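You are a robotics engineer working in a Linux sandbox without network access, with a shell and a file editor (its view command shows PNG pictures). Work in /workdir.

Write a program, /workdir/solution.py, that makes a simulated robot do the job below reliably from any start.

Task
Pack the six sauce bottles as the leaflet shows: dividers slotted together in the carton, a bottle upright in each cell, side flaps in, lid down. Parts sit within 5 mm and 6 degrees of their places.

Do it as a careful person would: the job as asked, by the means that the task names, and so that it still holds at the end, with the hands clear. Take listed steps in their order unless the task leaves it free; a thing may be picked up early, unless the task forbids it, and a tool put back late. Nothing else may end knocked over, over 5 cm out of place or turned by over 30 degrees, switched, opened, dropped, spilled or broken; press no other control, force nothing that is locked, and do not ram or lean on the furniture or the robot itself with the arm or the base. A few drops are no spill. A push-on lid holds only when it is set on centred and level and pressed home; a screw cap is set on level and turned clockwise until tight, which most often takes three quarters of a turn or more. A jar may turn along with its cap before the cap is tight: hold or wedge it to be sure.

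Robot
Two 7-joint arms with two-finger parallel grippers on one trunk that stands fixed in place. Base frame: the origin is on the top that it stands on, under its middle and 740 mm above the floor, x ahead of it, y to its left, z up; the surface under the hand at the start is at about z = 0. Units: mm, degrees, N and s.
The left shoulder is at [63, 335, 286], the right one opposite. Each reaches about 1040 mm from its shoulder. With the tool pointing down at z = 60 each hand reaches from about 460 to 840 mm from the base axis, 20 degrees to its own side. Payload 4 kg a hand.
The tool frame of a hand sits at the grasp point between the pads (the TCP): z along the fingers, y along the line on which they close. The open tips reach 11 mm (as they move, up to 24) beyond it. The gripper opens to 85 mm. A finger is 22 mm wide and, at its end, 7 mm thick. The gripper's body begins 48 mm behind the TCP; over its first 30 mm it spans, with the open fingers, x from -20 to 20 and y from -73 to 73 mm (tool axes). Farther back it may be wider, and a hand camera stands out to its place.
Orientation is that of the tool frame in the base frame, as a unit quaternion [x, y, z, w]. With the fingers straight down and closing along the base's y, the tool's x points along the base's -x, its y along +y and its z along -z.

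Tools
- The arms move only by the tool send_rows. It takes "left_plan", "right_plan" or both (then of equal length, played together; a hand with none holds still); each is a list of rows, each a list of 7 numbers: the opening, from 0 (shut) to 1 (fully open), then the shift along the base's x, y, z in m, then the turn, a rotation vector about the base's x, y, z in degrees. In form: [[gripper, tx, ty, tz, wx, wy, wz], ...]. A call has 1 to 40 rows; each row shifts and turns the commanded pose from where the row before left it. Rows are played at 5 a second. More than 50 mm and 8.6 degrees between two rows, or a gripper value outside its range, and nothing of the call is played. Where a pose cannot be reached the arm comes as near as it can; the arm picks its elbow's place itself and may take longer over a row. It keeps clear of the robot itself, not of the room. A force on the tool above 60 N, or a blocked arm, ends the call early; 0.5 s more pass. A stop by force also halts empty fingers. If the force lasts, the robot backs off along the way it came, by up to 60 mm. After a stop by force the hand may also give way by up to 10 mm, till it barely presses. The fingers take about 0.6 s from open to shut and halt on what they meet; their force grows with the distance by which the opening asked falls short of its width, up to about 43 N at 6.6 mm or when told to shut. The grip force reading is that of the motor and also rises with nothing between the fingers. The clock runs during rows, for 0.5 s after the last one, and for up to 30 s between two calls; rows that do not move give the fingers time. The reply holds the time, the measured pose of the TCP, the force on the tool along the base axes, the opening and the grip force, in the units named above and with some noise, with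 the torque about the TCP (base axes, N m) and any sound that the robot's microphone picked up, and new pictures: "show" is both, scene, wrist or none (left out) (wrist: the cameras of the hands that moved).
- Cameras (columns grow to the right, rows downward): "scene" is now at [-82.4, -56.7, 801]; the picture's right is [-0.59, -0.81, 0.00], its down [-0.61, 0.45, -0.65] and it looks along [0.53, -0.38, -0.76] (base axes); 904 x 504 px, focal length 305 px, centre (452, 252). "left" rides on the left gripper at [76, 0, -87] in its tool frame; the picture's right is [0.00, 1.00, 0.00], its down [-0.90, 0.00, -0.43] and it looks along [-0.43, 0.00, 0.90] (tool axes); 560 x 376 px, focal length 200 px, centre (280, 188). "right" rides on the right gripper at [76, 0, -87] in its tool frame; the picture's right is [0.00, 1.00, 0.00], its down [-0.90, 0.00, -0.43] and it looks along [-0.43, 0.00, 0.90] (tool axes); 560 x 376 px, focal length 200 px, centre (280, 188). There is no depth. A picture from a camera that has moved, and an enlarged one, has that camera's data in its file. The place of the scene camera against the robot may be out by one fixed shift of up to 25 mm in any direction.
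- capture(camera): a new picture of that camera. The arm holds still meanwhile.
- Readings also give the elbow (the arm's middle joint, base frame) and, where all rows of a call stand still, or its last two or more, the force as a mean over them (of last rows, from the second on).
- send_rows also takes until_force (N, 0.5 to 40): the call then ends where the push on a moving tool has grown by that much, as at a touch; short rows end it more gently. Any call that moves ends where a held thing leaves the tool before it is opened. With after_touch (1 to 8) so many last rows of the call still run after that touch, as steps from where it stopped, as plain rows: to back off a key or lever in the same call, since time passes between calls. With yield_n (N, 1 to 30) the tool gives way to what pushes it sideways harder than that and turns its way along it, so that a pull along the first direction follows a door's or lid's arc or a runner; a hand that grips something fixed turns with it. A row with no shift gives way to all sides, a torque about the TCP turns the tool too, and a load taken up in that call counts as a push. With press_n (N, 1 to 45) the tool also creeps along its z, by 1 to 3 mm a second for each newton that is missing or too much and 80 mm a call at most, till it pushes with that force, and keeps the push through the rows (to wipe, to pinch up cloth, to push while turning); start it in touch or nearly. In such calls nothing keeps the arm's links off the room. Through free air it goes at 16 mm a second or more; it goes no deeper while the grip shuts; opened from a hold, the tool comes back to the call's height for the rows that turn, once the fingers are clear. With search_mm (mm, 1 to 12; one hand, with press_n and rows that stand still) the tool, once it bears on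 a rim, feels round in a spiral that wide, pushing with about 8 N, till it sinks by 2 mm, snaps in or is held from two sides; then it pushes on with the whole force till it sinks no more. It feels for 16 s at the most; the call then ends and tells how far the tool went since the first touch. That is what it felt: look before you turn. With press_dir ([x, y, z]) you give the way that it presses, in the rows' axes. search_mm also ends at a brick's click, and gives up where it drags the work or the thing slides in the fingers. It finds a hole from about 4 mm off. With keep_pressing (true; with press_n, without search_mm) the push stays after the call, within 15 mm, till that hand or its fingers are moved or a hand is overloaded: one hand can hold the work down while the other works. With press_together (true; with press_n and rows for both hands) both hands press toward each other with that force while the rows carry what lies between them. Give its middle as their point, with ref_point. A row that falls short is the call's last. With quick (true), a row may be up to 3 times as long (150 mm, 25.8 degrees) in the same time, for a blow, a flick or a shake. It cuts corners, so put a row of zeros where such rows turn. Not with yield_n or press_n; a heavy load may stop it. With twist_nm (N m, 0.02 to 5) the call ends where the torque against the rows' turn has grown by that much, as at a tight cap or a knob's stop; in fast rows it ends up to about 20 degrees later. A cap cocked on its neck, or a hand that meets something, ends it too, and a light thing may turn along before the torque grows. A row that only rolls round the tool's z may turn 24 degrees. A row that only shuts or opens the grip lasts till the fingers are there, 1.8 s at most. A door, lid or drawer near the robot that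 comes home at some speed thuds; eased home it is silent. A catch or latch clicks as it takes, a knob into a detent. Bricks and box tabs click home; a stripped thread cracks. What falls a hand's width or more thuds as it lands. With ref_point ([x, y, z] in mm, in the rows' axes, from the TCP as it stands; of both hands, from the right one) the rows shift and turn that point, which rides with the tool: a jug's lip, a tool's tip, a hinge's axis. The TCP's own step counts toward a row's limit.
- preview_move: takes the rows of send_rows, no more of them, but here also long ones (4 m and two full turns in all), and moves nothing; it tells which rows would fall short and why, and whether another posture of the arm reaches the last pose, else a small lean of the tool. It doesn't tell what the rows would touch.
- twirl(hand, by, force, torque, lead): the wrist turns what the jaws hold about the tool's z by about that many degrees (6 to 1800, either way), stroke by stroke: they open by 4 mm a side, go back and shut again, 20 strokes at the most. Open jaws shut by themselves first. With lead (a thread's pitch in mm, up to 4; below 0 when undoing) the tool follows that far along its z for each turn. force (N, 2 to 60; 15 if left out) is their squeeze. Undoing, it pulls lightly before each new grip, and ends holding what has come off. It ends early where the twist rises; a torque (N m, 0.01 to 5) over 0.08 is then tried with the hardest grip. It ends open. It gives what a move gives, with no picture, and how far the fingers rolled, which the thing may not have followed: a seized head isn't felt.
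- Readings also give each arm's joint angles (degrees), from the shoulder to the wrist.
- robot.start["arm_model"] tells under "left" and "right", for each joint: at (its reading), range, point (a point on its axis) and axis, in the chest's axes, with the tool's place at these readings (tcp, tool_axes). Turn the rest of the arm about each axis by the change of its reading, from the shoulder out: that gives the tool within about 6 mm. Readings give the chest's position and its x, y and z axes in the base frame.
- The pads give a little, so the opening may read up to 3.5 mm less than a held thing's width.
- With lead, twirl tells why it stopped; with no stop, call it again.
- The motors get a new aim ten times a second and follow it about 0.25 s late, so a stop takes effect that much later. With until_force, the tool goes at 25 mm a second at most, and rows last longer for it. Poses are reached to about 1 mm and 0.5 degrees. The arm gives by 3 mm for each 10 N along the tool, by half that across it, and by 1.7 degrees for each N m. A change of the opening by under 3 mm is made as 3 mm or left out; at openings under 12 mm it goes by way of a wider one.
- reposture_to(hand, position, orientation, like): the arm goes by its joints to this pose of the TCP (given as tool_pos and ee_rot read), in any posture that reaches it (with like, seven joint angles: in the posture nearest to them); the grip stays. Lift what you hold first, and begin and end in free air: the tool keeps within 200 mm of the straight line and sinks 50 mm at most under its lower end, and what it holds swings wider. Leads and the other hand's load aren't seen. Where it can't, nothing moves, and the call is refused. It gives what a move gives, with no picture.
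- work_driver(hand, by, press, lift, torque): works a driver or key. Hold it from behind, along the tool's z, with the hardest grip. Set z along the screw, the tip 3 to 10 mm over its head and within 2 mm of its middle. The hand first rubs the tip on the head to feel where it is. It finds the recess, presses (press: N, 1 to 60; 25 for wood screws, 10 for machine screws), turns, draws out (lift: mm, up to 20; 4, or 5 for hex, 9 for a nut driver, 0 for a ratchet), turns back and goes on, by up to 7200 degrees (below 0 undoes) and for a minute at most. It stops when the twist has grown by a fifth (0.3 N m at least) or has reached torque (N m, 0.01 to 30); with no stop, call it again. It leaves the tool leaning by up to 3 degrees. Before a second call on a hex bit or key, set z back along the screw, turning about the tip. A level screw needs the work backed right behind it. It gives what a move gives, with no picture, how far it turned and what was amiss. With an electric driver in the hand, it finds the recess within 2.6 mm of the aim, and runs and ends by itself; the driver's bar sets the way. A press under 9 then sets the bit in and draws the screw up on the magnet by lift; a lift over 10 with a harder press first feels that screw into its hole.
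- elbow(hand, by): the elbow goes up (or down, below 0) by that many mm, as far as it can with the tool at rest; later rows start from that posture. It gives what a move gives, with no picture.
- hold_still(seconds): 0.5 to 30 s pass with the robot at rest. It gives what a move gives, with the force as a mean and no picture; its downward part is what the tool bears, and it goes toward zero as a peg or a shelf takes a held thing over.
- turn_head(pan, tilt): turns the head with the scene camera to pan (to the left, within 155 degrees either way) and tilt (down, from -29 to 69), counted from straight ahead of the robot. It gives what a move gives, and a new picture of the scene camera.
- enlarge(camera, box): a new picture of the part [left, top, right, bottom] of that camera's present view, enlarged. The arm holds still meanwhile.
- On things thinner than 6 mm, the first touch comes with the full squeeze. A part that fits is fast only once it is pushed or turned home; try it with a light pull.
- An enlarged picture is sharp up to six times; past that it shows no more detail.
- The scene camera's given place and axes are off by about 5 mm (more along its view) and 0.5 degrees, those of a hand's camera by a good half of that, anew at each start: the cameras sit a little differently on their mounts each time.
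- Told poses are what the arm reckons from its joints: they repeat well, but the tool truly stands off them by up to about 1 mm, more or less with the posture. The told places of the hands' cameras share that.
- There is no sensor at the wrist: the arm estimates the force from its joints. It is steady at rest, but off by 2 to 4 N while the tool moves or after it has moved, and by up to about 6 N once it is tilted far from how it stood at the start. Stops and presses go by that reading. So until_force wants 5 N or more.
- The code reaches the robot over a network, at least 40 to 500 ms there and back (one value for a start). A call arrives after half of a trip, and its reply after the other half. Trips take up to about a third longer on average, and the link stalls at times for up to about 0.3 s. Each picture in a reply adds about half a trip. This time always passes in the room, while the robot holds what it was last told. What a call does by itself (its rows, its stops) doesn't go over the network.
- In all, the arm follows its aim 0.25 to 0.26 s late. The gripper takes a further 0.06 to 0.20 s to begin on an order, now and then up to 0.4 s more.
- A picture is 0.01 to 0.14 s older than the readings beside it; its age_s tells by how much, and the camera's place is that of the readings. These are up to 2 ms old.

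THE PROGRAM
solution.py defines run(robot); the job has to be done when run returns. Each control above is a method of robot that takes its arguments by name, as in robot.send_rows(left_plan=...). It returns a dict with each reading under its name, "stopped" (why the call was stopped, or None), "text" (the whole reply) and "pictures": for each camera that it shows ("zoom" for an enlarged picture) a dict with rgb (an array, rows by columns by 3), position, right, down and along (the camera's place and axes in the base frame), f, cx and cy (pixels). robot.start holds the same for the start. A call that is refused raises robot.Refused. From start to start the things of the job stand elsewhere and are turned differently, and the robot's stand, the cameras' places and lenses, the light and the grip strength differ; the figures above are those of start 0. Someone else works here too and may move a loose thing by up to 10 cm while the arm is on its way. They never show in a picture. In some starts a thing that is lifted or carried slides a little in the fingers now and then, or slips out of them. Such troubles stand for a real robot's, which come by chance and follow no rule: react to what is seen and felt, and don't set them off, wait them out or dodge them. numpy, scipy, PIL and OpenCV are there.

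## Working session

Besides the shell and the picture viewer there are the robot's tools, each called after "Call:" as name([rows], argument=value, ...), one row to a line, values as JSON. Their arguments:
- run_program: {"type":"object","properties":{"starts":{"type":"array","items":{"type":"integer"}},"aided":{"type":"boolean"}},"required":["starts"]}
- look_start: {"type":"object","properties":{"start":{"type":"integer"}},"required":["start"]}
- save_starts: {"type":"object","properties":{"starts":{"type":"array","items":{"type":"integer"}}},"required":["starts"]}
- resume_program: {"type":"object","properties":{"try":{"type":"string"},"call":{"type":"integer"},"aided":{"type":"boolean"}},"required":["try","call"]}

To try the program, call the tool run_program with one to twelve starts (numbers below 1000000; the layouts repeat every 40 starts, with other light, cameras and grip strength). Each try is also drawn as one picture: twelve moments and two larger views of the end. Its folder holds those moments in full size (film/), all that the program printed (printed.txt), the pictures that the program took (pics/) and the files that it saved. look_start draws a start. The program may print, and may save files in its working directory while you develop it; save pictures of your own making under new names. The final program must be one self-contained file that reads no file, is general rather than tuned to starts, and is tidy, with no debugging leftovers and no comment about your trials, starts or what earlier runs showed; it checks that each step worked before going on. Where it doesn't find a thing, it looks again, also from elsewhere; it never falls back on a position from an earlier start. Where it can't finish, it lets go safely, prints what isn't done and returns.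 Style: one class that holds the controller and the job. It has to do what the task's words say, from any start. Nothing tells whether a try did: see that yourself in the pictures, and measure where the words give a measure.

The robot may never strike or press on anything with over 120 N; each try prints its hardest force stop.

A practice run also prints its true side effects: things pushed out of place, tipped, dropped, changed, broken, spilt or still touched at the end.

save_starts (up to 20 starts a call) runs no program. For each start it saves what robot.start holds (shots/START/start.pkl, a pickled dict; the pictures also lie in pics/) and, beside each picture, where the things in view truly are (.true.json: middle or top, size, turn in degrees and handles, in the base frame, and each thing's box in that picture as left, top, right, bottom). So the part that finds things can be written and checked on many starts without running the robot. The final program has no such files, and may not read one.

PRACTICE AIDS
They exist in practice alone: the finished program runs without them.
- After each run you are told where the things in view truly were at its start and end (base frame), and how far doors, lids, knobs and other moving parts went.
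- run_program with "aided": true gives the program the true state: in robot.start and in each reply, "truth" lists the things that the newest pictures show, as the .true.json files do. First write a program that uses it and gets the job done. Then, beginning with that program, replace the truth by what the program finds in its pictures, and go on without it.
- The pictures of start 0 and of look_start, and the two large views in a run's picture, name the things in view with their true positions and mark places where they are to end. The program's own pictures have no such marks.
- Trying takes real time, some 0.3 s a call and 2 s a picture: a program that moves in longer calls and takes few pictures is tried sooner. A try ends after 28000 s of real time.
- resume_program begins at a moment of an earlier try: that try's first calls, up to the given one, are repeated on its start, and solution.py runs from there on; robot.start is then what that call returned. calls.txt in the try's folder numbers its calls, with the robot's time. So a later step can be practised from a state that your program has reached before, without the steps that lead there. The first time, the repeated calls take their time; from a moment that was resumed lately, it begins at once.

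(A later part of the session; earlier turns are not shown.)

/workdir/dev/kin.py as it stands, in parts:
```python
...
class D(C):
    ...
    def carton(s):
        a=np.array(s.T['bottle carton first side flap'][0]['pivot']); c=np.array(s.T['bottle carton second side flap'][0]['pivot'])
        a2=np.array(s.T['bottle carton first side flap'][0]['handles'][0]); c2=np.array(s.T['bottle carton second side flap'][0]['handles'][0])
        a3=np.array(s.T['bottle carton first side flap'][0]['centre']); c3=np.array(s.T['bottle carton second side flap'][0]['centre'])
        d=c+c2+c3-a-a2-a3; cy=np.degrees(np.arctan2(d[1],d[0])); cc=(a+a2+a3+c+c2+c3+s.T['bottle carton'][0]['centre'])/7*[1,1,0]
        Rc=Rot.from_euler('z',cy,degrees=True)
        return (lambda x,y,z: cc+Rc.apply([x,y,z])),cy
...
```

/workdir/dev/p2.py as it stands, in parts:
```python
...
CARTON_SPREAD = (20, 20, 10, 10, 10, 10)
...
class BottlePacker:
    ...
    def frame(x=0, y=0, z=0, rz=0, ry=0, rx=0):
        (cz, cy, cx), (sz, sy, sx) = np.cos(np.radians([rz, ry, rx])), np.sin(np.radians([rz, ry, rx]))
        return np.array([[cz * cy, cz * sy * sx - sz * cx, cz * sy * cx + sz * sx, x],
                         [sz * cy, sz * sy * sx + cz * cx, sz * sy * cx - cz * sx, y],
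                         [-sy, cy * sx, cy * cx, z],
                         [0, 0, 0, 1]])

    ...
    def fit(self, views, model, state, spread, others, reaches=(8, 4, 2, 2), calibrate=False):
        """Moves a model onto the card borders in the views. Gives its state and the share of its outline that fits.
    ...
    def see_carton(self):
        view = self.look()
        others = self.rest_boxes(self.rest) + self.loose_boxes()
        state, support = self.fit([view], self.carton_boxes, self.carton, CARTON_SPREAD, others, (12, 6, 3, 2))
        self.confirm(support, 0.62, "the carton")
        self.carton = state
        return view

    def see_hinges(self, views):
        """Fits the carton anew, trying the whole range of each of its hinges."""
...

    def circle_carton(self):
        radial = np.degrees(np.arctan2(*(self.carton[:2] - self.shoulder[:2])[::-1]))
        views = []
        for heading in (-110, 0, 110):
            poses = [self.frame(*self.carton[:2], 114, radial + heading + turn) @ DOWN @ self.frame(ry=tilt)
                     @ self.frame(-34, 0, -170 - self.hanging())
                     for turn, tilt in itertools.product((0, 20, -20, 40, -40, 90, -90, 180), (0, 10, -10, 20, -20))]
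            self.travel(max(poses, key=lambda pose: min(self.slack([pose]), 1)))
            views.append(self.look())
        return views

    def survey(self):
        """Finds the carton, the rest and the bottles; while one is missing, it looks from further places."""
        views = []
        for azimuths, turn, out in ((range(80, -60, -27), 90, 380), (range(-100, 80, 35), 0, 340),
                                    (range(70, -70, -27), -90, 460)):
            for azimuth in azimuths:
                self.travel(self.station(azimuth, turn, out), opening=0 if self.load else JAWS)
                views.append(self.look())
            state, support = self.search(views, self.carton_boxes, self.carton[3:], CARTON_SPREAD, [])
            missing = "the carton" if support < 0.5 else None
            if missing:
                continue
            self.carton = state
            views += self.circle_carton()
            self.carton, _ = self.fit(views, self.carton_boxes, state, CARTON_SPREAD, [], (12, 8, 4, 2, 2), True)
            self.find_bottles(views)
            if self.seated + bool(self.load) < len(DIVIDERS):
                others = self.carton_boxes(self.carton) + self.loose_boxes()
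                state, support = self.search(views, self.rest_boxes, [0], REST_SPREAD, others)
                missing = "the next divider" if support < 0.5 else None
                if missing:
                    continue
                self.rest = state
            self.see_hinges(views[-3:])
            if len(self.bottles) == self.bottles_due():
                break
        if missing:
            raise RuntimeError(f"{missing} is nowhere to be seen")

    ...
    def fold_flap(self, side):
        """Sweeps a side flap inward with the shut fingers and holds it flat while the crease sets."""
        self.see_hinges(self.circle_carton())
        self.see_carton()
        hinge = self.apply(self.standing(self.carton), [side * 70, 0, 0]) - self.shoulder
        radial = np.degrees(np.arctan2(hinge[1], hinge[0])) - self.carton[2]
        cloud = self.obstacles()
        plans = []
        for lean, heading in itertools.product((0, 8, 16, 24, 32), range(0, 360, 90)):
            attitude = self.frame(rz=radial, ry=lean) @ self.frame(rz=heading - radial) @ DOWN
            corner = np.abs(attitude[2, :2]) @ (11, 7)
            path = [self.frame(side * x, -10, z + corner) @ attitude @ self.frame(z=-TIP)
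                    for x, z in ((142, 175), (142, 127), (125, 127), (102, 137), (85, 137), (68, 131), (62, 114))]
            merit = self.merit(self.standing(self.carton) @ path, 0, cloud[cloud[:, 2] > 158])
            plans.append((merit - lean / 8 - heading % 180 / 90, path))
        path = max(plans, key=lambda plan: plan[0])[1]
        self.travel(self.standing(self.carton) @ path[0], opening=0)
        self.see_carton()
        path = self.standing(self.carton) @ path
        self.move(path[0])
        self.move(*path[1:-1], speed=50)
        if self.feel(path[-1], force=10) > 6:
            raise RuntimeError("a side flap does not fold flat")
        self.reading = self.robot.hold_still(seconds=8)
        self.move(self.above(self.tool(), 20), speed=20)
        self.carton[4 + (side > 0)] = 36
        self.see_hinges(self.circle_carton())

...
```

Call:
resume_program(try="022_start8", call=384, aided=true)

```text
start 8: the program ran to its end; ended at 1311 s after 18 calls; force stops 0; side effects: none; picture: runs/023_start8/film.png
truly, at the start (base frame, mm): bottle carton middle [341.0, -450.0, 57.0], turned 21.0 degrees; long divider middle [320.0, -784.0, 50.0], turned 160.0 degrees; short divider middle [336.0, -742.0, 50.0], turned 160.0 degrees; short divider middle [351.0, -699.0, 50.0], turned 160.0 degrees; sauce bottle middle [514.0, -502.0, 52.0], turned 80.0 degrees; sauce bottle middle [422.0, -269.0, 52.0], turned 84.0 degrees; sauce bottle middle [427.0, -193.0, 52.0], turned -129.0 degrees; sauce bottle middle [341.0, -184.0, 52.0], turned 0.0 degrees; sauce bottle middle [544.0, -331.0, 52.0], turned -72.0 degrees; sauce bottle middle [170.0, -327.0, 52.0], turned -166.0 degrees; bottle carton lid middle [312.0, -376.0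, 169.0], turned to 112.0 degrees (shut 0.0, open 170.0); bottle carton first side flap middle [250.0, -486.0, 132.0], turned to 118.0 degrees (shut 0.0, open 170.0); bottle carton second side flap middle [431.0, -415.0, 132.0], turned to 118.0 degrees (shut 0.0, open 170.0); orange t-shirt middle [340.0, 86.0, 28.0], its own corners (two of the hem, then the upper outer ends) [[403.0, 68.0, 2.0], [374.0, 155.0, 2.0], [344.0, 182.0, 1.0], [384.0, 4.0, 1.0]], the middle of its top edge [240.0, 107.0, 2.0], 20% lying open; divider rest middle [336.0, -742.0, 12.0], turned 70.0 degrees; leaflet middle [65.0, -712.0, 133.0], turned 103.0 degrees
truly, at the end (base frame, mm): bottle carton middle [343.0, -455.0, 57.0], turned 21.0 degrees; short divider middle [316.0, -465.0, 45.0], turned 112.0 degrees; short divider middle [370.0, -444.0, 45.0], turned 110.0 degrees; sauce bottle middle [387.0, -406.0, 55.0], turned 71.0 degrees; sauce bottle middle [353.0, -480.0, 55.0], turned 59.0 degrees; sauce bottle middle [409.0, -463.0, 55.0], turned -92.0 degrees; sauce bottle middle [299.0, -502.0, 55.0], turned -39.0 degrees; sauce bottle middle [279.0, -446.0, 55.0], turned 160.0 degrees; bottle carton lid middle [341.0, -449.0, 142.0], turned to 27.1 degrees (shut 0.0, open 170.0); bottle carton second side flap middle [404.0, -432.0, 113.0], turned to 2.5 degrees (shut 0.0, open 170.0); bottle carton first side flap middle [283.0, -477.0, 113.0], turned to 2.5 degrees (shut 0.0, open 170.0); divider rest middle [336.0, -740.0, 12.0], turned 70.0 degrees; leaflet middle [65.0, -712.0, 133.0], turned 103.0 degrees
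truly, parts that move: bottle carton lid turns from 0 (shut) to 170 (open) degrees: 112 at the start, -0 to 112.3 on the way, 27.1 at the end; bottle carton first side flap turns from 0 (shut) to 170 (open) degrees: 118 at the start, 0.5 to 118 on the way, 2.5 at the end; bottle carton second side flap turns from 0 (shut) to 170 (open) degrees: 118 at the start, 0.5 to 118 on the way, 2.5 at the end
[('lid', -0.0), ('second side flap', 0.5), ('first side flap', 0.5)]
[('lid', -0.0), ('second side flap', 0.5), ('first side flap', 0.5)]
[('lid', 27.1), ('second side flap', 2.5), ('first side flap', 2.5)]
[('lid', 27.1), ('second side flap', 2.5), ('first side flap', 2.5)]
1309.9
```

```bash
cd /workdir && cat > solution.py <<'E'
def run(robot):
    robot.send_rows(right_plan=[[0,0,0,0.002,0,0,0]]+[[0,0.005,0,0,0,0,0]]*18)
    robot.send_rows(right_plan=[[0.2,0,0,0,0,0,0]]*4+[[0.2,0,0,0.03,0,0,0]]*7)
E
```

```text
(no output)
```

Call:
resume_program(try="022_start26", call=83)

```text
start 26: the program ran to its end; ended at 269 s after 2 calls; force stops 0; side effects: none; picture: runs/024_start26/film.png
truly, at the start (base frame, mm): bottle carton middle [209.0, -50.0, 57.0], turned 99.0 degrees; long divider middle [227.0, -292.0, 50.0], turned 151.0 degrees; short divider middle [249.0, -253.0, 50.0], turned 151.0 degrees; short divider middle [270.0, -214.0, 50.0], turned 151.0 degrees; sauce bottle middle [224.0, 150.0, 52.0], turned -101.0 degrees; sauce bottle middle [180.0, 279.0, 52.0], turned -73.0 degrees; sauce bottle middle [93.0, 55.0, 52.0], turned 13.0 degrees; sauce bottle middle [304.0, 192.0, 52.0], turned 175.0 degrees; sauce bottle middle [75.0, -75.0, 52.0], turned 18.0 degrees; sauce bottle middle [-51.0, 125.0, 52.0], turned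 27.0 degrees; bottle carton second side flap middle [194.0, 46.0, 132.0], turned to 118.0 degrees (shut 0.0, open 170.0); bottle carton first side flap middle [224.0, -146.0, 132.0], turned to 118.0 degrees (shut 0.0, open 170.0); bottle carton lid middle [130.0, -62.0, 169.0], turned to 112.0 degrees (shut 0.0, open 170.0); divider rest middle [249.0, -253.0, 12.0], turned 61.0 degrees
truly, at the end (base frame, mm): bottle carton middle [299.0, -46.0, 57.0], turned 98.0 degrees; long divider middle [299.0, -47.0, 45.0], turned 98.0 degrees; short divider middle [249.0, -253.0, 50.0], turned 151.0 degrees; short divider middle [270.0, -214.0, 50.0], turned 151.0 degrees; sauce bottle middle [224.0, 150.0, 52.0], turned -101.0 degrees; sauce bottle middle [180.0, 279.0, 52.0], turned -73.0 degrees; sauce bottle middle [93.0, 55.0, 52.0], turned 13.0 degrees; sauce bottle middle [304.0, 192.0, 52.0], turned 175.0 degrees; sauce bottle middle [75.0, -75.0, 52.0], turned 18.0 degrees; sauce bottle middle [-51.0, 125.0, 52.0], turned 27.0 degrees; bottle carton lid middle [220.0, -58.0, 169.0], turned to 112.3 degrees (shut 0.0, open 170.0); bottle carton first side flap middle [314.0, -143.0, 132.0], turned to 118.0 degrees (shut 0.0, open 170.0); bottle carton second side flap middle [285.0, 50.0, 132.0], turned to 118.0 degrees (shut 0.0, open 170.0); divider rest middle [249.0, -253.0, 12.0], turned 61.0 degrees
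truly, parts that move: bottle carton second side flap turns from 0 (shut) to 170 (open) degrees: 118 at the start, 118 to 118 on the way, 118 at the end; bottle carton first side flap turns from 0 (shut) to 170 (open) degrees: 118 at the start, 118 to 118 on the way, 118 at the end; bottle carton lid turns from 0 (shut) to 170 (open) degrees: 112 at the start, 112 to 112.3 on the way, 112.3 at the end
```

```bash
cd /workdir && python3 - <<'E'
p='dev/p2.py'; s=open(p).read()
def rep(a,b):
    global s
    assert s.count(a)==1,a
    s=s.replace(a,b)
rep('''            missing = "the carton" if support < 0.5 else None
            if missing:
                continue
            self.carton = state
            views += self.circle_carton()
            self.carton, _ = self.fit(views, self.carton_boxes, state, CARTON_SPREAD, [], (12, 8, 4, 2, 2), True)
''','''            if support > 0.3:
                views += self.circle(state[:2])
                state, support = self.fit(views, self.carton_boxes, state, CARTON_SPREAD, [], (12, 8, 4, 2, 2), True)
            missing = "the carton" if support < 0.6 else None
            if missing:
                self.mount = np.zeros(6)
                continue
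            self.carton = state
''')
rep('''    def circle_carton(self):
        radial = np.degrees(np.arctan2(*(self.carton[:2] - self.shoulder[:2])[::-1]))
        views = []
        for heading in (-110, 0, 110):
            poses = [self.frame(*self.carton[:2], 114,''','''    def circle(self, spot, headings=(-110, 0, 110)):
        """Views of a spot from above, with the camera turned to each of the headings."""
        radial = np.degrees(np.arctan2(*(spot - self.shoulder[:2])[::-1]))
        views = []
        for heading in headings:
            poses = [self.frame(*spot, 114,''')
rep('''        self.see_hinges(self.circle_carton())
        self.see_carton()
        hinge =''','''        hinge =''')
rep('''        self.carton[4 + (side > 0)] = 36
        self.see_hinges(self.circle_carton())''','''        self.carton[4 + (side > 0)] = 36
        self.see_hinges(self.circle(self.carton[:2], [0]))''')
rep("self.see_hinges(self.circle_carton())","self.see_hinges(self.circle(self.carton[:2], [-45, 45]))")
open(p,'w').write(s)
E
cat dev/p2.py dev/aid2.py > solution.py && python3 -c "import solution"; grep -n circle_carton solution.py
```

```text
(no output)
```

Call:
run_program(starts=[123,129,130,136,137,138,139,140,145,151,154,158], aided=true)

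```text
start 123: the program ran to its end; ended at 961 s after 408 calls; force stops 0; side effects: none; picture: runs/025_start123/film.png
truly, at the start (base frame, mm): bottle carton middle [232.0, -500.0, 57.0], turned 93.0 degrees; long divider middle [303.0, -739.0, 50.0], turned 168.0 degrees; short divider middle [312.0, -695.0, 50.0], turned 168.0 degrees; short divider middle [321.0, -651.0, 50.0], turned 168.0 degrees; sauce bottle middle [345.0, -245.0, 52.0], turned -122.0 degrees; sauce bottle middle [88.0, -432.0, 52.0], turned -44.0 degrees; sauce bottle middle [244.0, -301.0, 52.0], turned 163.0 degrees; sauce bottle middle [250.0, -176.0, 52.0], turned 37.0 degrees; sauce bottle middle [369.0, -393.0, 52.0], turned -94.0 degrees; sauce bottle middle [-49.0, -330.0, 52.0], turned 67.0 degrees; bottle carton first side flap middle [237.0, -598.0, 132.0], turned to 118.0 degrees (shut 0.0, open 170.0); leaflet middle [-4.0, -733.0, 133.0], turned 96.0 degrees; bottle carton lid middle [152.0, -505.0, 169.0], turned to 112.0 degrees (shut 0.0, open 170.0); divider rest middle [312.0, -695.0, 12.0], turned 78.0 degrees; bottle carton second side flap middle [226.0, -403.0, 132.0], turned to 118.0 degrees (shut 0.0, open 170.0)
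truly, at the end (base frame, mm): bottle carton middle [234.0, -510.0, 57.0], turned 91.0 degrees; long divider middle [234.0, -511.0, 45.0], turned 91.0 degrees; short divider middle [235.0, -541.0, 45.0], turned -179.0 degrees; short divider middle [234.0, -481.0, 45.0], turned -179.0 degrees; sauce bottle middle [345.0, -245.0, 52.0], turned -122.0 degrees; sauce bottle middle [205.0, -508.0, 55.0], turned 79.0 degrees; sauce bottle middle [255.0, -367.0, 24.0], turned -174.0 degrees; sauce bottle middle [250.0, -176.0, 52.0], turned 37.0 degrees; sauce bottle middle [369.0, -393.0, 52.0], turned -94.0 degrees; sauce bottle middle [261.0, -448.0, 55.0], turned 102.0 degrees; bottle carton second side flap middle [232.0, -413.0, 132.0], turned to 118.0 degrees (shut 0.0, open 170.0); bottle carton lid middle [154.0, -512.0, 169.0], turned to 112.1 degrees (shut 0.0, open 170.0); bottle carton first side flap middle [237.0, -608.0, 132.0], turned to 118.0 degrees (shut 0.0, open 170.0)
truly, parts that move: bottle carton first side flap turns from 0 (shut) to 170 (open) degrees: 118 at the start, 118 to 118 on the way, 118 at the end; bottle carton lid turns from 0 (shut) to 170 (open) degrees: 112 at the start, 112 to 112.1 on the way, 112.1 at the end; bottle carton second side flap turns from 0 (shut) to 170 (open) degrees: 118 at the start, 118 to 118 on the way, 118 at the end
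Setback: a part slipped out of the fingers
Setback: a bottle is not where it should be
Setback: a bottle is not where it should be
Setback: a bottle is not where it should be
Setback: a bottle is not where it should be
Not done: bottle 3, bottle 4, bottle 5, bottle 6, first side flap, second side flap, lid

start 129: the program ran to its end; ended at 652 s after 320 calls; force stops 0; side effects: none; picture: runs/025_start129/film.png
truly, at the start (base frame, mm): bottle carton middle [225.0, 70.0, 57.0], turned -11.0 degrees; long divider middle [290.0, -432.0, 50.0], turned -144.0 degrees; short divider middle [264.0, -396.0, 50.0], turned -144.0 degrees; short divider middle [237.0, -360.0, 50.0], turned -144.0 degrees; sauce bottle middle [292.0, -124.0, 52.0], turned -19.0 degrees; sauce bottle middle [319.0, 248.0, 52.0], turned -5.0 degrees; sauce bottle middle [278.0, -223.0, 52.0], turned -15.0 degrees; sauce bottle middle [142.0, -74.0, 52.0], turned 129.0 degrees; sauce bottle middle [161.0, -209.0, 52.0], turned -86.0 degrees; sauce bottle middle [70.0, 192.0, 52.0], turned -13.0 degrees; bottle carton second side flap middle [321.0, 52.0, 132.0], turned to 118.0 degrees (shut 0.0, open 170.0); bottle carton lid middle [240.0, 149.0, 169.0], turned to 112.0 degrees (shut 0.0, open 170.0); bottle carton first side flap middle [129.0, 88.0, 132.0], turned to 118.0 degrees (shut 0.0, open 170.0); divider rest middle [264.0, -396.0, 12.0], turned 126.0 degrees
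truly, at the end (base frame, mm): bottle carton middle [223.0, 62.0, 57.0], turned -11.0 degrees; long divider middle [222.0, 62.0, 45.0], turned 169.0 degrees; short divider middle [195.0, 67.0, 45.0], turned 79.0 degrees; short divider middle [250.0, 56.0, 45.0], turned 79.0 degrees; sauce bottle middle [217.0, 34.0, 55.0], turned 15.0 degrees; sauce bottle middle [171.0, 102.0, 55.0], turned -31.0 degrees; sauce bottle middle [164.0, 46.0, 55.0], turned 95.0 degrees; sauce bottle middle [275.0, 23.0, 55.0], turned 73.0 degrees; sauce bottle middle [230.0, 91.0, 55.0], turned 157.0 degrees
truly, parts that move: bottle carton second side flap turns from 0 (shut) to 170 (open) degrees: 118 at the start, 0.2 to 118 on the way, 2.5 at the end; bottle carton lid turns from 0 (shut) to 170 (open) degrees: 112 at the start, -0 to 112.2 on the way, 27.1 at the end; bottle carton first side flap turns from 0 (shut) to 170 (open) degrees: 118 at the start, 0.5 to 118 on the way, 2.5 at the end
Packed. The lid was pressed flat; its crease has sprung back by 27 degrees.

start 130: the program ran to its end; ended at 723 s after 323 calls; force stops 0; side effects: none; picture: runs/025_start130/film.png
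truly, at the start (base frame, mm): bottle carton middle [257.0, -418.0, 57.0], turned -99.0 degrees; long divider middle [367.0, -649.0, 50.0], turned -173.0 degrees; short divider middle [362.0, -605.0, 50.0], turned -173.0 degrees; short divider middle [357.0, -560.0, 50.0], turned -173.0 degrees; sauce bottle middle [542.0, -394.0, 52.0], turned 114.0 degrees; sauce bottle middle [505.0, -289.0, 52.0], turned 145.0 degrees; sauce bottle middle [468.0, -482.0, 52.0], turned -8.0 degrees; sauce bottle middle [425.0, -94.0, 52.0], turned 45.0 degrees; sauce bottle middle [174.0, -241.0, 52.0], turned -25.0 degrees; sauce bottle middle [427.0, -237.0, 52.0], turned 93.0 degrees; bottle carton lid middle [336.0, -430.0, 169.0], turned to 112.0 degrees (shut 0.0, open 170.0); bottle carton second side flap middle [242.0, -514.0, 132.0], turned to 118.0 degrees (shut 0.0, open 170.0); bottle carton first side flap middle [272.0, -322.0, 132.0], turned to 118.0 degrees (shut 0.0, open 170.0); divider rest middle [362.0, -605.0, 12.0], turned 97.0 degrees; orange t-shirt middle [340.0, 186.0, 28.0], its own corners (two of the hem, then the upper outer ends) [[403.0, 168.0, 2.0], [374.0, 255.0, 2.0], [344.0, 282.0, 1.0], [384.0, 104.0, 1.0]], the middle of its top edge [240.0, 207.0, 2.0], 20% lying open
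truly, at the end (base frame, mm): bottle carton middle [264.0, -389.0, 57.0], turned -104.0 degrees; long divider middle [264.0, -388.0, 45.0], turned -104.0 degrees; short divider middle [257.0, -416.0, 45.0], turned -14.0 degrees; sauce bottle middle [307.0, -340.0, 55.0], turned 145.0 degrees; sauce bottle middle [279.0, -452.0, 55.0], turned 86.0 degrees; sauce bottle middle [236.0, -382.0, 55.0], turned -127.0 degrees; sauce bottle middle [222.0, -440.0, 55.0], turned 151.0 degrees; sauce bottle middle [293.0, -397.0, 55.0], turned -116.0 degrees; bottle carton lid middle [270.0, -391.0, 142.0], turned to 27.2 degrees (shut 0.0, open 170.0); bottle carton second side flap middle [248.0, -452.0, 113.0], turned to 2.5 degrees (shut 0.0, open 170.0); bottle carton first side flap middle [280.0, -327.0, 113.0], turned to 2.5 degrees (shut 0.0, open 170.0)
truly, parts that move: bottle carton lid turns from 0 (shut) to 170 (open) degrees: 112 at the start, -0 to 117 on the way, 27.2 at the end; bottle carton second side flap turns from 0 (shut) to 170 (open) degrees: 118 at the start, 0.5 to 118.1 on the way, 2.5 at the end; bottle carton first side flap turns from 0 (shut) to 170 (open) degrees: 118 at the start, 0.5 to 118.1 on the way, 2.5 at the end
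Packed. The lid was pressed flat; its crease has sprung back by 26 degrees.

start 136: the program ran to its end; ended at 686 s after 318 calls; force stops 0; side effects: none; picture: runs/025_start136/film.png
truly, at the start (base frame, mm): bottle carton middle [447.0, -572.0, 57.0], turned -110.0 degrees; long divider middle [473.0, -808.0, 50.0], turned 179.0 degrees; short divider middle [474.0, -763.0, 50.0], turned 179.0 degrees; short divider middle [474.0, -718.0, 50.0], turned 179.0 degrees; sauce bottle middle [339.0, -407.0, 52.0], turned 151.0 degrees; sauce bottle middle [388.0, -211.0, 52.0], turned -66.0 degrees; sauce bottle middle [536.0, -352.0, 52.0], turned 126.0 degrees; sauce bottle middle [297.0, -291.0, 52.0], turned 145.0 degrees; sauce bottle middle [166.0, -327.0, 52.0], turned -167.0 degrees; sauce bottle middle [431.0, -396.0, 52.0], turned 157.0 degrees; bottle carton first side flap middle [480.0, -480.0, 132.0], turned to 118.0 degrees (shut 0.0, open 170.0); bottle carton lid middle [523.0, -599.0, 169.0], turned to 112.0 degrees (shut 0.0, open 170.0); bottle carton second side flap middle [414.0, -663.0, 132.0], turned to 118.0 degrees (shut 0.0, open 170.0); orange t-shirt middle [340.0, 86.0, 28.0], its own corners (two of the hem, then the upper outer ends) [[403.0, 68.0, 2.0], [374.0, 155.0, 2.0], [344.0, 182.0, 1.0], [384.0, 4.0, 1.0]], the middle of its top edge [240.0, 107.0, 2.0], 20% lying open
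truly, at the end (base frame, mm): bottle carton middle [419.0, -540.0, 57.0], turned -109.0 degrees; long divider middle [418.0, -539.0, 45.0], turned 71.0 degrees; short divider middle [409.0, -566.0, 45.0], turned -20.0 degrees; sauce bottle middle [372.0, -585.0, 55.0], turned 91.0 degrees; sauce bottle middle [391.0, -530.0, 55.0], turned -99.0 degrees; sauce bottle middle [426.0, -604.0, 55.0], turned 122.0 degrees; sauce bottle middle [409.0, -476.0, 55.0], turned 172.0 degrees; sauce bottle middle [441.0, -550.0, 55.0], turned 8.0 degrees; sauce bottle middle [466.0, -495.0, 55.0], turned -72.0 degrees; bottle carton lid middle [425.0, -542.0, 142.0], turned to 27.1 degrees (shut 0.0, open 170.0); bottle carton first side flap middle [439.0, -478.0, 113.0], turned to 2.5 degrees (shut 0.0, open 170.0); bottle carton second side flap middle [398.0, -601.0, 113.0], turned to 2.5 degrees (shut 0.0, open 170.0)
truly, parts that move: bottle carton first side flap turns from 0 (shut) to 170 (open) degrees: 118 at the start, 0.5 to 118.2 on the way, 2.5 at the end; bottle carton lid turns from 0 (shut) to 170 (open) degrees: 112 at the start, -0 to 112.5 on the way, 27.1 at the end; bottle carton second side flap turns from 0 (shut) to 170 (open) degrees: 118 at the start, 0.5 to 118.7 on the way, 2.5 at the end
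Packed. The lid was pressed flat; its crease has sprung back by 26 degrees.

start 137: the program ran to its end; ended at 852 s after 360 calls; force stops 0; side effects: none; picture: runs/025_start137/film.png
truly, at the start (base frame, mm): bottle carton middle [246.0, -376.0, 57.0], turned -85.0 degrees; long divider middle [283.0, -640.0, 50.0], turned -150.0 degrees; short divider middle [261.0, -601.0, 50.0], turned -150.0 degrees; short divider middle [238.0, -562.0, 50.0], turned -150.0 degrees; sauce bottle middle [398.0, -464.0, 52.0], turned -122.0 degrees; sauce bottle middle [409.0, -42.0, 52.0], turned 62.0 degrees; sauce bottle middle [424.0, -372.0, 52.0], turned -145.0 degrees; sauce bottle middle [499.0, -174.0, 52.0], turned -14.0 degrees; sauce bottle middle [313.0, -195.0, 52.0], turned -152.0 degrees; sauce bottle middle [419.0, -296.0, 52.0], turned -1.0 degrees; leaflet middle [-2.0, -647.0, 133.0], turned 96.0 degrees; divider rest middle [261.0, -601.0, 12.0], turned 120.0 degrees; bottle carton second side flap middle [254.0, -473.0, 132.0], turned to 118.0 degrees (shut 0.0, open 170.0); bottle carton lid middle [325.0, -369.0, 169.0], turned to 112.0 degrees (shut 0.0, open 170.0); bottle carton first side flap middle [237.0, -279.0, 132.0], turned to 118.0 degrees (shut 0.0, open 170.0); blue shorts middle [262.0, -1130.0, 3.0], its own corners (two of the hem, then the upper outer ends) [[500.0, -1447.0, 7.0], [500.0, -813.0, 7.0], [20.0, -932.0, 7.0], [21.0, -1325.0, 11.0]], the middle of its top edge [20.0, -1130.0, 2.0], 100% lying open
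truly, at the end (base frame, mm): bottle carton middle [240.0, -379.0, 57.0], turned -85.0 degrees; long divider middle [239.0, -379.0, 45.0], turned 95.0 degrees; short divider middle [241.0, -408.0, 45.0], turned -176.0 degrees; sauce bottle middle [217.0, -440.0, 55.0], turned -12.0 degrees; sauce bottle middle [273.0, -434.0, 55.0], turned -113.0 degrees; sauce bottle middle [211.0, -382.0, 55.0], turned 96.0 degrees; sauce bottle middle [264.0, -320.0, 55.0], turned 21.0 degrees; sauce bottle middle [207.0, -323.0, 55.0], turned 78.0 degrees; sauce bottle middle [269.0, -378.0, 55.0], turned -160.0 degrees; bottle carton lid middle [246.0, -379.0, 143.0], turned to 27.8 degrees (shut 0.0, open 170.0); bottle carton second side flap middle [245.0, -444.0, 113.0], turned to 2.6 degrees (shut 0.0, open 170.0)
truly, parts that move: bottle carton second side flap turns from 0 (shut) to 170 (open) degrees: 118 at the start, 0.5 to 123.3 on the way, 2.6 at the end; bottle carton lid turns from 0 (shut) to 170 (open) degrees: 112 at the start, -0 to 126.5 on the way, 27.8 at the end; bottle carton first side flap turns from 0 (shut) to 170 (open) degrees: 118 at the start, 0.5 to 123.1 on the way, 2.6 at the end
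Setback: a part slipped out of the fingers
Packed. The lid was pressed flat; its crease has sprung back by 27 degrees.

start 138: the program ran to its end; ended at 648 s after 319 calls; force stops 0; side effects: none; picture: runs/025_start138/film.png
truly, at the start (base frame, mm): bottle carton middle [282.0, -130.0, 57.0], turned 73.0 degrees; long divider middle [270.0, -392.0, 50.0], turned -155.0 degrees; short divider middle [251.0, -351.0, 50.0], turned -155.0 degrees; short divider middle [232.0, -311.0, 50.0], turned -155.0 degrees; sauce bottle middle [74.0, 217.0, 52.0], turned -5.0 degrees; sauce bottle middle [339.0, 138.0, 52.0], turned -119.0 degrees; sauce bottle middle [204.0, 286.0, 52.0], turned -53.0 degrees; sauce bottle middle [245.0, 24.0, 52.0], turned -61.0 degrees; sauce bottle middle [135.0, -49.0, 52.0], turned -86.0 degrees; sauce bottle middle [192.0, 143.0, 52.0], turned -35.0 degrees; bottle carton first side flap middle [253.0, -223.0, 132.0], turned to 118.0 degrees (shut 0.0, open 170.0); bottle carton second side flap middle [311.0, -37.0, 132.0], turned to 118.0 degrees (shut 0.0, open 170.0); bottle carton lid middle [206.0, -106.0, 169.0], turned to 112.0 degrees (shut 0.0, open 170.0); divider rest middle [251.0, -351.0, 12.0], turned 115.0 degrees
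truly, at the end (base frame, mm): bottle carton middle [288.0, -133.0, 57.0], turned 72.0 degrees; long divider middle [289.0, -133.0, 45.0], turned 72.0 degrees; short divider middle [297.0, -106.0, 45.0], turned 162.0 degrees; sauce bottle middle [315.0, -142.0, 55.0], turned -152.0 degrees; sauce bottle middle [297.0, -198.0, 55.0], turned -139.0 degrees; sauce bottle middle [334.0, -88.0, 55.0], turned -8.0 degrees
truly, parts that move: bottle carton first side flap turns from 0 (shut) to 170 (open) degrees: 118 at the start, 0.5 to 118 on the way, 2.5 at the end; bottle carton second side flap turns from 0 (shut) to 170 (open) degrees: 118 at the start, -0 to 118.6 on the way, 2.5 at the end; bottle carton lid turns from 0 (shut) to 170 (open) degrees: 112 at the start, -0 to 112.2 on the way, 27.1 at the end
Packed. The lid was pressed flat; its crease has sprung back by 26 degrees.

start 139: the program ran to its end; ended at 755 s after 321 calls; force stops 0; side effects: none; picture: runs/025_start139/film.png
truly, at the start (base frame, mm): bottle carton middle [205.0, -195.0, 57.0], turned -72.0 degrees; long divider middle [254.0, -454.0, 50.0], turned -153.0 degrees; short divider middle [233.0, -414.0, 50.0], turned -153.0 degrees; short divider middle [213.0, -374.0, 50.0], turned -153.0 degrees; sauce bottle middle [274.0, 67.0, 52.0], turned 124.0 degrees; sauce bottle middle [409.0, 5.0, 52.0], turned 150.0 degrees; sauce bottle middle [80.0, 182.0, 52.0], turned -112.0 degrees; sauce bottle middle [286.0, 168.0, 52.0], turned 111.0 degrees; sauce bottle middle [372.0, -186.0, 52.0], turned -10.0 degrees; sauce bottle middle [158.0, 37.0, 52.0], turned -120.0 degrees; bottle carton lid middle [281.0, -171.0, 169.0], turned to 112.0 degrees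 (shut 0.0, open 170.0); bottle carton second side flap middle [235.0, -288.0, 132.0], turned to 118.0 degrees (shut 0.0, open 170.0); bottle carton first side flap middle [176.0, -103.0, 132.0], turned to 118.0 degrees (shut 0.0, open 170.0); divider rest middle [233.0, -414.0, 12.0], turned 117.0 degrees
truly, at the end (base frame, mm): bottle carton middle [232.0, -180.0, 57.0], turned -71.0 degrees; long divider middle [232.0, -180.0, 45.0], turned -71.0 degrees; short divider middle [223.0, -153.0, 45.0], turned -161.0 degrees; short divider middle [242.0, -207.0, 45.0], turned -161.0 degrees; sauce bottle middle [224.0, -244.0, 55.0], turned -127.0 degrees; sauce bottle middle [205.0, -189.0, 55.0], turned 49.0 degrees; sauce bottle middle [280.0, -227.0, 55.0], turned -66.0 degrees; sauce bottle middle [188.0, -132.0, 55.0], turned -36.0 degrees
truly, parts that move: bottle carton lid turns from 0 (shut) to 170 (open) degrees: 112 at the start, -0 to 115.5 on the way, 27.1 at the end; bottle carton second side flap turns from 0 (shut) to 170 (open) degrees: 118 at the start, 0.1 to 118.1 on the way, 2.5 at the end; bottle carton first side flap turns from 0 (shut) to 170 (open) degrees: 118 at the start, 0.5 to 118 on the way, 2.5 at the end
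Packed. The lid was pressed flat; its crease has sprung back by 27 degrees.

start 140: the program ran to its end; ended at 751 s after 333 calls; force stops 0; side effects: none; picture: runs/025_start140/film.png
truly, at the start (base frame, mm): bottle carton middle [243.0, -345.0, 57.0], turned -88.0 degrees; long divider middle [268.0, -678.0, 50.0], turned -146.0 degrees; short divider middle [242.0, -641.0, 50.0], turned -146.0 degrees; short divider middle [217.0, -603.0, 50.0], turned -146.0 degrees; sauce bottle middle [330.0, -485.0, 52.0], turned -73.0 degrees; sauce bottle middle [249.0, -135.0, 52.0], turned 161.0 degrees; sauce bottle middle [356.0, -154.0, 52.0], turned 107.0 degrees; sauce bottle middle [286.0, -20.0, 52.0], turned 164.0 degrees; sauce bottle middle [437.0, -284.0, 52.0], turned -8.0 degrees; sauce bottle middle [112.0, -151.0, 52.0], turned -48.0 degrees; bottle carton first side flap middle [240.0, -248.0, 132.0], turned to 118.0 degrees (shut 0.0, open 170.0); bottle carton lid middle [323.0, -343.0, 169.0], turned to 112.0 degrees (shut 0.0, open 170.0); divider rest middle [242.0, -641.0, 12.0], turned 124.0 degrees; leaflet middle [23.0, -624.0, 133.0], turned 87.0 degrees; bottle carton second side flap middle [246.0, -442.0, 132.0], turned to 118.0 degrees (shut 0.0, open 170.0); orange t-shirt middle [290.0, 236.0, 28.0], its own corners (two of the hem, then the upper outer ends) [[353.0, 218.0, 2.0], [324.0, 305.0, 2.0], [294.0, 332.0, 1.0], [334.0, 154.0, 1.0]], the middle of its top edge [190.0, 257.0, 2.0], 20% lying open
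truly, at the end (base frame, mm): bottle carton middle [245.0, -344.0, 57.0], turned -90.0 degrees; long divider middle [245.0, -344.0, 45.0], turned 90.0 degrees; short divider middle [244.0, -373.0, 45.0], turned -1.0 degrees; sauce bottle middle [217.0, -343.0, 55.0], turned 17.0 degrees; sauce bottle middle [217.0, -402.0, 55.0], turned 101.0 degrees; sauce bottle middle [275.0, -344.0, 55.0], turned -88.0 degrees; sauce bottle middle [273.0, -286.0, 55.0], turned 149.0 degrees; sauce bottle middle [274.0, -401.0, 55.0], turned -54.0 degrees; bottle carton lid middle [251.0, -344.0, 143.0], turned to 27.9 degrees (shut 0.0, open 170.0); bottle carton second side flap middle [244.0, -409.0, 113.0], turned to 2.6 degrees (shut 0.0, open 170.0)
truly, parts that move: bottle carton first side flap turns from 0 (shut) to 170 (open) degrees: 118 at the start, 0.5 to 123 on the way, 2.6 at the end; bottle carton lid turns from 0 (shut) to 170 (open) degrees: 112 at the start, -0 to 128.8 on the way, 27.9 at the end; bottle carton second side flap turns from 0 (shut) to 170 (open) degrees: 118 at the start, 0.5 to 124.1 on the way, 2.6 at the end
Packed. The lid was pressed flat; its crease has sprung back by 27 degrees.

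start 145: the program ran to its end; ended at 1375 s after 556 calls; force stops 0; side effects: none; picture: runs/025_start145/film.png
truly, at the start (base frame, mm): bottle carton middle [267.0, -539.0, 57.0], turned -163.0 degrees; long divider middle [266.0, -780.0, 50.0], turned 179.0 degrees; short divider middle [267.0, -735.0, 50.0], turned 179.0 degrees; short divider middle [267.0, -690.0, 50.0], turned 179.0 degrees; sauce bottle middle [379.0, -301.0, 52.0], turned -132.0 degrees; sauce bottle middle [314.0, -106.0, 52.0], turned -119.0 degrees; sauce bottle middle [327.0, -209.0, 52.0], turned -77.0 degrees; sauce bottle middle [169.0, -309.0, 52.0], turned 172.0 degrees; sauce bottle middle [166.0, -232.0, 52.0], turned -130.0 degrees; sauce bottle middle [194.0, -74.0, 52.0], turned 163.0 degrees; bottle carton second side flap middle [173.0, -567.0, 132.0], turned to 118.0 degrees (shut 0.0, open 170.0); leaflet middle [-31.0, -655.0, 133.0], turned 108.0 degrees; bottle carton lid middle [290.0, -615.0, 169.0], turned to 112.0 degrees (shut 0.0, open 170.0); bottle carton first side flap middle [360.0, -511.0, 132.0], turned to 118.0 degrees (shut 0.0, open 170.0); divider rest middle [267.0, -735.0, 12.0], turned 89.0 degrees
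truly, at the end (base frame, mm): bottle carton middle [289.0, -508.0, 57.0], turned -165.0 degrees; long divider middle [289.0, -508.0, 45.0], turned -165.0 degrees; short divider middle [317.0, -501.0, 45.0], turned -83.0 degrees; short divider middle [261.0, -515.0, 45.0], turned -76.0 degrees; sauce bottle middle [379.0, -301.0, 52.0], turned -132.0 degrees; sauce bottle middle [314.0, -106.0, 52.0], turned -119.0 degrees; sauce bottle middle [357.0, -194.0, 52.0], turned -69.0 degrees; sauce bottle middle [294.0, -541.0, 55.0], turned -121.0 degrees; sauce bottle middle [308.0, -503.0, 111.0], turned 55.0 degrees; sauce bottle middle [338.0, -466.0, 55.0], turned 85.0 degrees; bottle carton first side flap middle [383.0, -483.0, 132.0], turned to 118.1 degrees (shut 0.0, open 170.0); bottle carton lid middle [309.0, -586.0, 169.0], turned to 112.6 degrees (shut 0.0, open 170.0); bottle carton second side flap middle [195.0, -533.0, 132.0], turned to 118.1 degrees (shut 0.0, open 170.0)
truly, parts that move: bottle carton second side flap turns from 0 (shut) to 170 (open) degrees: 118 at the start, 118 to 118.1 on the way, 118.1 at the end; bottle carton lid turns from 0 (shut) to 170 (open) degrees: 112 at the start, 112 to 112.6 on the way, 112.6 at the end; bottle carton first side flap turns from 0 (shut) to 170 (open) degrees: 118 at the start, 118 to 118.1 on the way, 118.1 at the end
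Setback: a part slipped out of the fingers
Setback: a bottle does not go down into its cell
Setback: a bottle is not where it should be
Setback: a bottle is not where it should be
Setback: a bottle is not where it should be
Setback: a bottle is not where it should be
Not done: bottle 3, bottle 4, bottle 5, bottle 6, first side flap, second side flap, lid

start 151: the program ran to its end; ended at 1288 s after 538 calls; force stops 0; side effects: none; picture: runs/025_start151/film.png
truly, at the start (base frame, mm): bottle carton middle [301.0, -514.0, 57.0], turned -180.0 degrees; long divider middle [318.0, -715.0, 50.0], turned 164.0 degrees; short divider middle [330.0, -672.0, 50.0], turned 164.0 degrees; short divider middle [342.0, -629.0, 50.0], turned 164.0 degrees; sauce bottle middle [371.0, -99.0, 52.0], turned 98.0 degrees; sauce bottle middle [463.0, -301.0, 52.0], turned 64.0 degrees; sauce bottle middle [193.0, -136.0, 52.0], turned 79.0 degrees; sauce bottle middle [384.0, -307.0, 52.0], turned 49.0 degrees; sauce bottle middle [184.0, -318.0, 52.0], turned -18.0 degrees; sauce bottle middle [281.0, -232.0, 52.0], turned -50.0 degrees; bottle carton lid middle [302.0, -594.0, 169.0], turned to 112.0 degrees (shut 0.0, open 170.0); bottle carton second side flap middle [204.0, -515.0, 132.0], turned to 118.0 degrees (shut 0.0, open 170.0); leaflet middle [36.0, -628.0, 133.0], turned 97.0 degrees; bottle carton first side flap middle [399.0, -514.0, 132.0], turned to 118.0 degrees (shut 0.0, open 170.0); divider rest middle [330.0, -672.0, 12.0], turned 74.0 degrees
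truly, at the end (base frame, mm): bottle carton middle [304.0, -479.0, 57.0], turned 180.0 degrees; long divider middle [303.0, -478.0, 45.0], turned 180.0 degrees; short divider middle [331.0, -479.0, 45.0], turned -90.0 degrees; short divider middle [274.0, -479.0, 45.0], turned -91.0 degrees; sauce bottle middle [247.0, -450.0, 55.0], turned -53.0 degrees; sauce bottle middle [463.0, -301.0, 52.0], turned 64.0 degrees; sauce bottle middle [363.0, -451.0, 55.0], turned -7.0 degrees; sauce bottle middle [437.0, -357.0, 24.0], turned 42.0 degrees; sauce bottle middle [305.0, -509.0, 55.0], turned 42.0 degrees; sauce bottle middle [304.0, -450.0, 55.0], turned -125.0 degrees; bottle carton lid middle [303.0, -557.0, 170.0], turned to 110.2 degrees (shut 0.0, open 170.0); bottle carton first side flap middle [402.0, -480.0, 132.0], turned to 118.0 degrees (shut 0.0, open 170.0); bottle carton second side flap middle [207.0, -478.0, 132.0], turned to 118.0 degrees (shut 0.0, open 170.0)
truly, parts that move: bottle carton lid turns from 0 (shut) to 170 (open) degrees: 112 at the start, 110.1 to 112.2 on the way, 110.2 at the end; bottle carton second side flap turns from 0 (shut) to 170 (open) degrees: 118 at the start, 118 to 118 on the way, 118 at the end; bottle carton first side flap turns from 0 (shut) to 170 (open) degrees: 118 at the start, 118 to 118 on the way, 118 at the end
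Setback: a part slipped out of the fingers
Setback: a part slipped out of the fingers
Setback: a bottle is not where it should be
Setback: a bottle is not where it should be
Setback: a bottle is not where it should be
Setback: a bottle is not where it should be
Setback: a bottle is not where it should be
Not done: bottle 5, bottle 6, first side flap, second side flap, lid

start 154: the program ran to its end; ended at 712 s after 356 calls; force stops 0; side effects: none; picture: runs/025_start154/film.png
truly, at the start (base frame, mm): bottle carton middle [479.0, -285.0, 57.0], turned -141.0 degrees; long divider middle [726.0, -399.0, 50.0], turned -119.0 degrees; short divider middle [686.0, -378.0, 50.0], turned -119.0 degrees; short divider middle [647.0, -356.0, 50.0], turned -119.0 degrees; sauce bottle middle [211.0, 66.0, 52.0], turned -136.0 degrees; sauce bottle middle [275.0, -12.0, 52.0], turned 108.0 degrees; sauce bottle middle [537.0, -127.0, 52.0], turned -102.0 degrees; sauce bottle middle [393.0, -7.0, 52.0], turned 126.0 degrees; sauce bottle middle [330.0, -268.0, 52.0], turned 133.0 degrees; sauce bottle middle [187.0, -73.0, 52.0], turned -72.0 degrees; bottle carton second side flap middle [404.0, -347.0, 132.0], turned to 118.0 degrees (shut 0.0, open 170.0); bottle carton lid middle [530.0, -347.0, 169.0], turned to 112.0 degrees (shut 0.0, open 170.0); leaflet middle [422.0, -615.0, 133.0], turned 147.0 degrees; bottle carton first side flap middle [554.0, -224.0, 132.0], turned to 118.0 degrees (shut 0.0, open 170.0); divider rest middle [686.0, -378.0, 12.0], turned 151.0 degrees
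truly, at the end (base frame, mm): bottle carton middle [475.0, -275.0, 57.0], turned -141.0 degrees; long divider middle [475.0, -274.0, 45.0], turned -141.0 degrees; short divider middle [497.0, -256.0, 45.0], turned 128.0 degrees; short divider middle [452.0, -293.0, 45.0], turned 132.0 degrees; sauce bottle middle [455.0, -251.0, 55.0], turned 146.0 degrees; sauce bottle middle [412.0, -289.0, 55.0], turned 132.0 degrees; sauce bottle middle [538.0, -260.0, 55.0], turned -51.0 degrees; sauce bottle middle [449.0, -327.0, 55.0], turned -89.0 degrees; sauce bottle middle [495.0, -296.0, 55.0], turned -98.0 degrees; sauce bottle middle [502.0, -216.0, 55.0], turned -124.0 degrees; bottle carton lid middle [479.0, -280.0, 142.0], turned to 27.1 degrees (shut 0.0, open 170.0); bottle carton second side flap middle [424.0, -315.0, 113.0], turned to 2.5 degrees (shut 0.0, open 170.0); leaflet middle [422.0, -615.0, 133.0], turned 147.0 degrees
truly, parts that move: bottle carton second side flap turns from 0 (shut) to 170 (open) degrees: 118 at the start, 0.5 to 118 on the way, 2.5 at the end; bottle carton lid turns from 0 (shut) to 170 (open) degrees: 112 at the start, -0 to 112.2 on the way, 27.1 at the end; bottle carton first side flap turns from 0 (shut) to 170 (open) degrees: 118 at the start, 0.4 to 118 on the way, 2.5 at the end
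Setback: a part slipped out of the fingers
Packed. The lid was pressed flat; its crease has sprung back by 26 degrees.

start 158: the program ran to its end; ended at 1185 s after 577 calls; force stops 0; side effects: none; picture: runs/025_start158/film.png
truly, at the start (base frame, mm): bottle carton middle [277.0, -315.0, 57.0], turned -94.0 degrees; long divider middle [274.0, -575.0, 50.0], turned 167.0 degrees; short divider middle [284.0, -531.0, 50.0], turned 167.0 degrees; short divider middle [295.0, -487.0, 50.0], turned 167.0 degrees; sauce bottle middle [395.0, -454.0, 52.0], turned 160.0 degrees; sauce bottle middle [441.0, -358.0, 52.0], turned 15.0 degrees; sauce bottle middle [348.0, 16.0, 52.0], turned 24.0 degrees; sauce bottle middle [405.0, -82.0, 52.0], turned 20.0 degrees; sauce bottle middle [134.0, -255.0, 52.0], turned 124.0 degrees; sauce bottle middle [299.0, -118.0, 52.0], turned -131.0 degrees; bottle carton lid middle [357.0, -321.0, 169.0], turned to 112.0 degrees (shut 0.0, open 170.0); bottle carton second side flap middle [270.0, -412.0, 132.0], turned to 118.0 degrees (shut 0.0, open 170.0); bottle carton first side flap middle [284.0, -218.0, 132.0], turned to 118.0 degrees (shut 0.0, open 170.0); divider rest middle [284.0, -531.0, 12.0], turned 77.0 degrees
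truly, at the end (base frame, mm): bottle carton middle [286.0, -291.0, 57.0], turned -102.0 degrees; long divider middle [286.0, -290.0, 45.0], turned -102.0 degrees; short divider middle [292.0, -262.0, 45.0], turned 168.0 degrees; short divider middle [280.0, -318.0, 45.0], turned 170.0 degrees; sauce bottle middle [246.0, -342.0, 55.0], turned -137.0 degrees; sauce bottle middle [259.0, -284.0, 55.0], turned 63.0 degrees; sauce bottle middle [326.0, -240.0, 55.0], turned 12.0 degrees; sauce bottle middle [303.0, -355.0, 55.0], turned -23.0 degrees; sauce bottle middle [270.0, -228.0, 55.0], turned -128.0 degrees; bottle carton lid middle [292.0, -292.0, 142.0], turned to 27.1 degrees (shut 0.0, open 170.0); bottle carton second side flap middle [273.0, -354.0, 113.0], turned to 2.5 degrees (shut 0.0, open 170.0)
truly, parts that move: bottle carton lid turns from 0 (shut) to 170 (open) degrees: 112 at the start, -0 to 114.3 on the way, 27.1 at the end; bottle carton second side flap turns from 0 (shut) to 170 (open) degrees: 118 at the start, 0.3 to 118.1 on the way, 2.5 at the end; bottle carton first side flap turns from 0 (shut) to 170 (open) degrees: 118 at the start, 0.5 to 118.1 on the way, 2.5 at the end
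Setback: a bottle does not go down into its cell
Setback: a bottle does not go down into its cell
Setback: a bottle does not go down into its cell
Packed. The lid was pressed flat; its crease has sprung back by 26 degrees.
```

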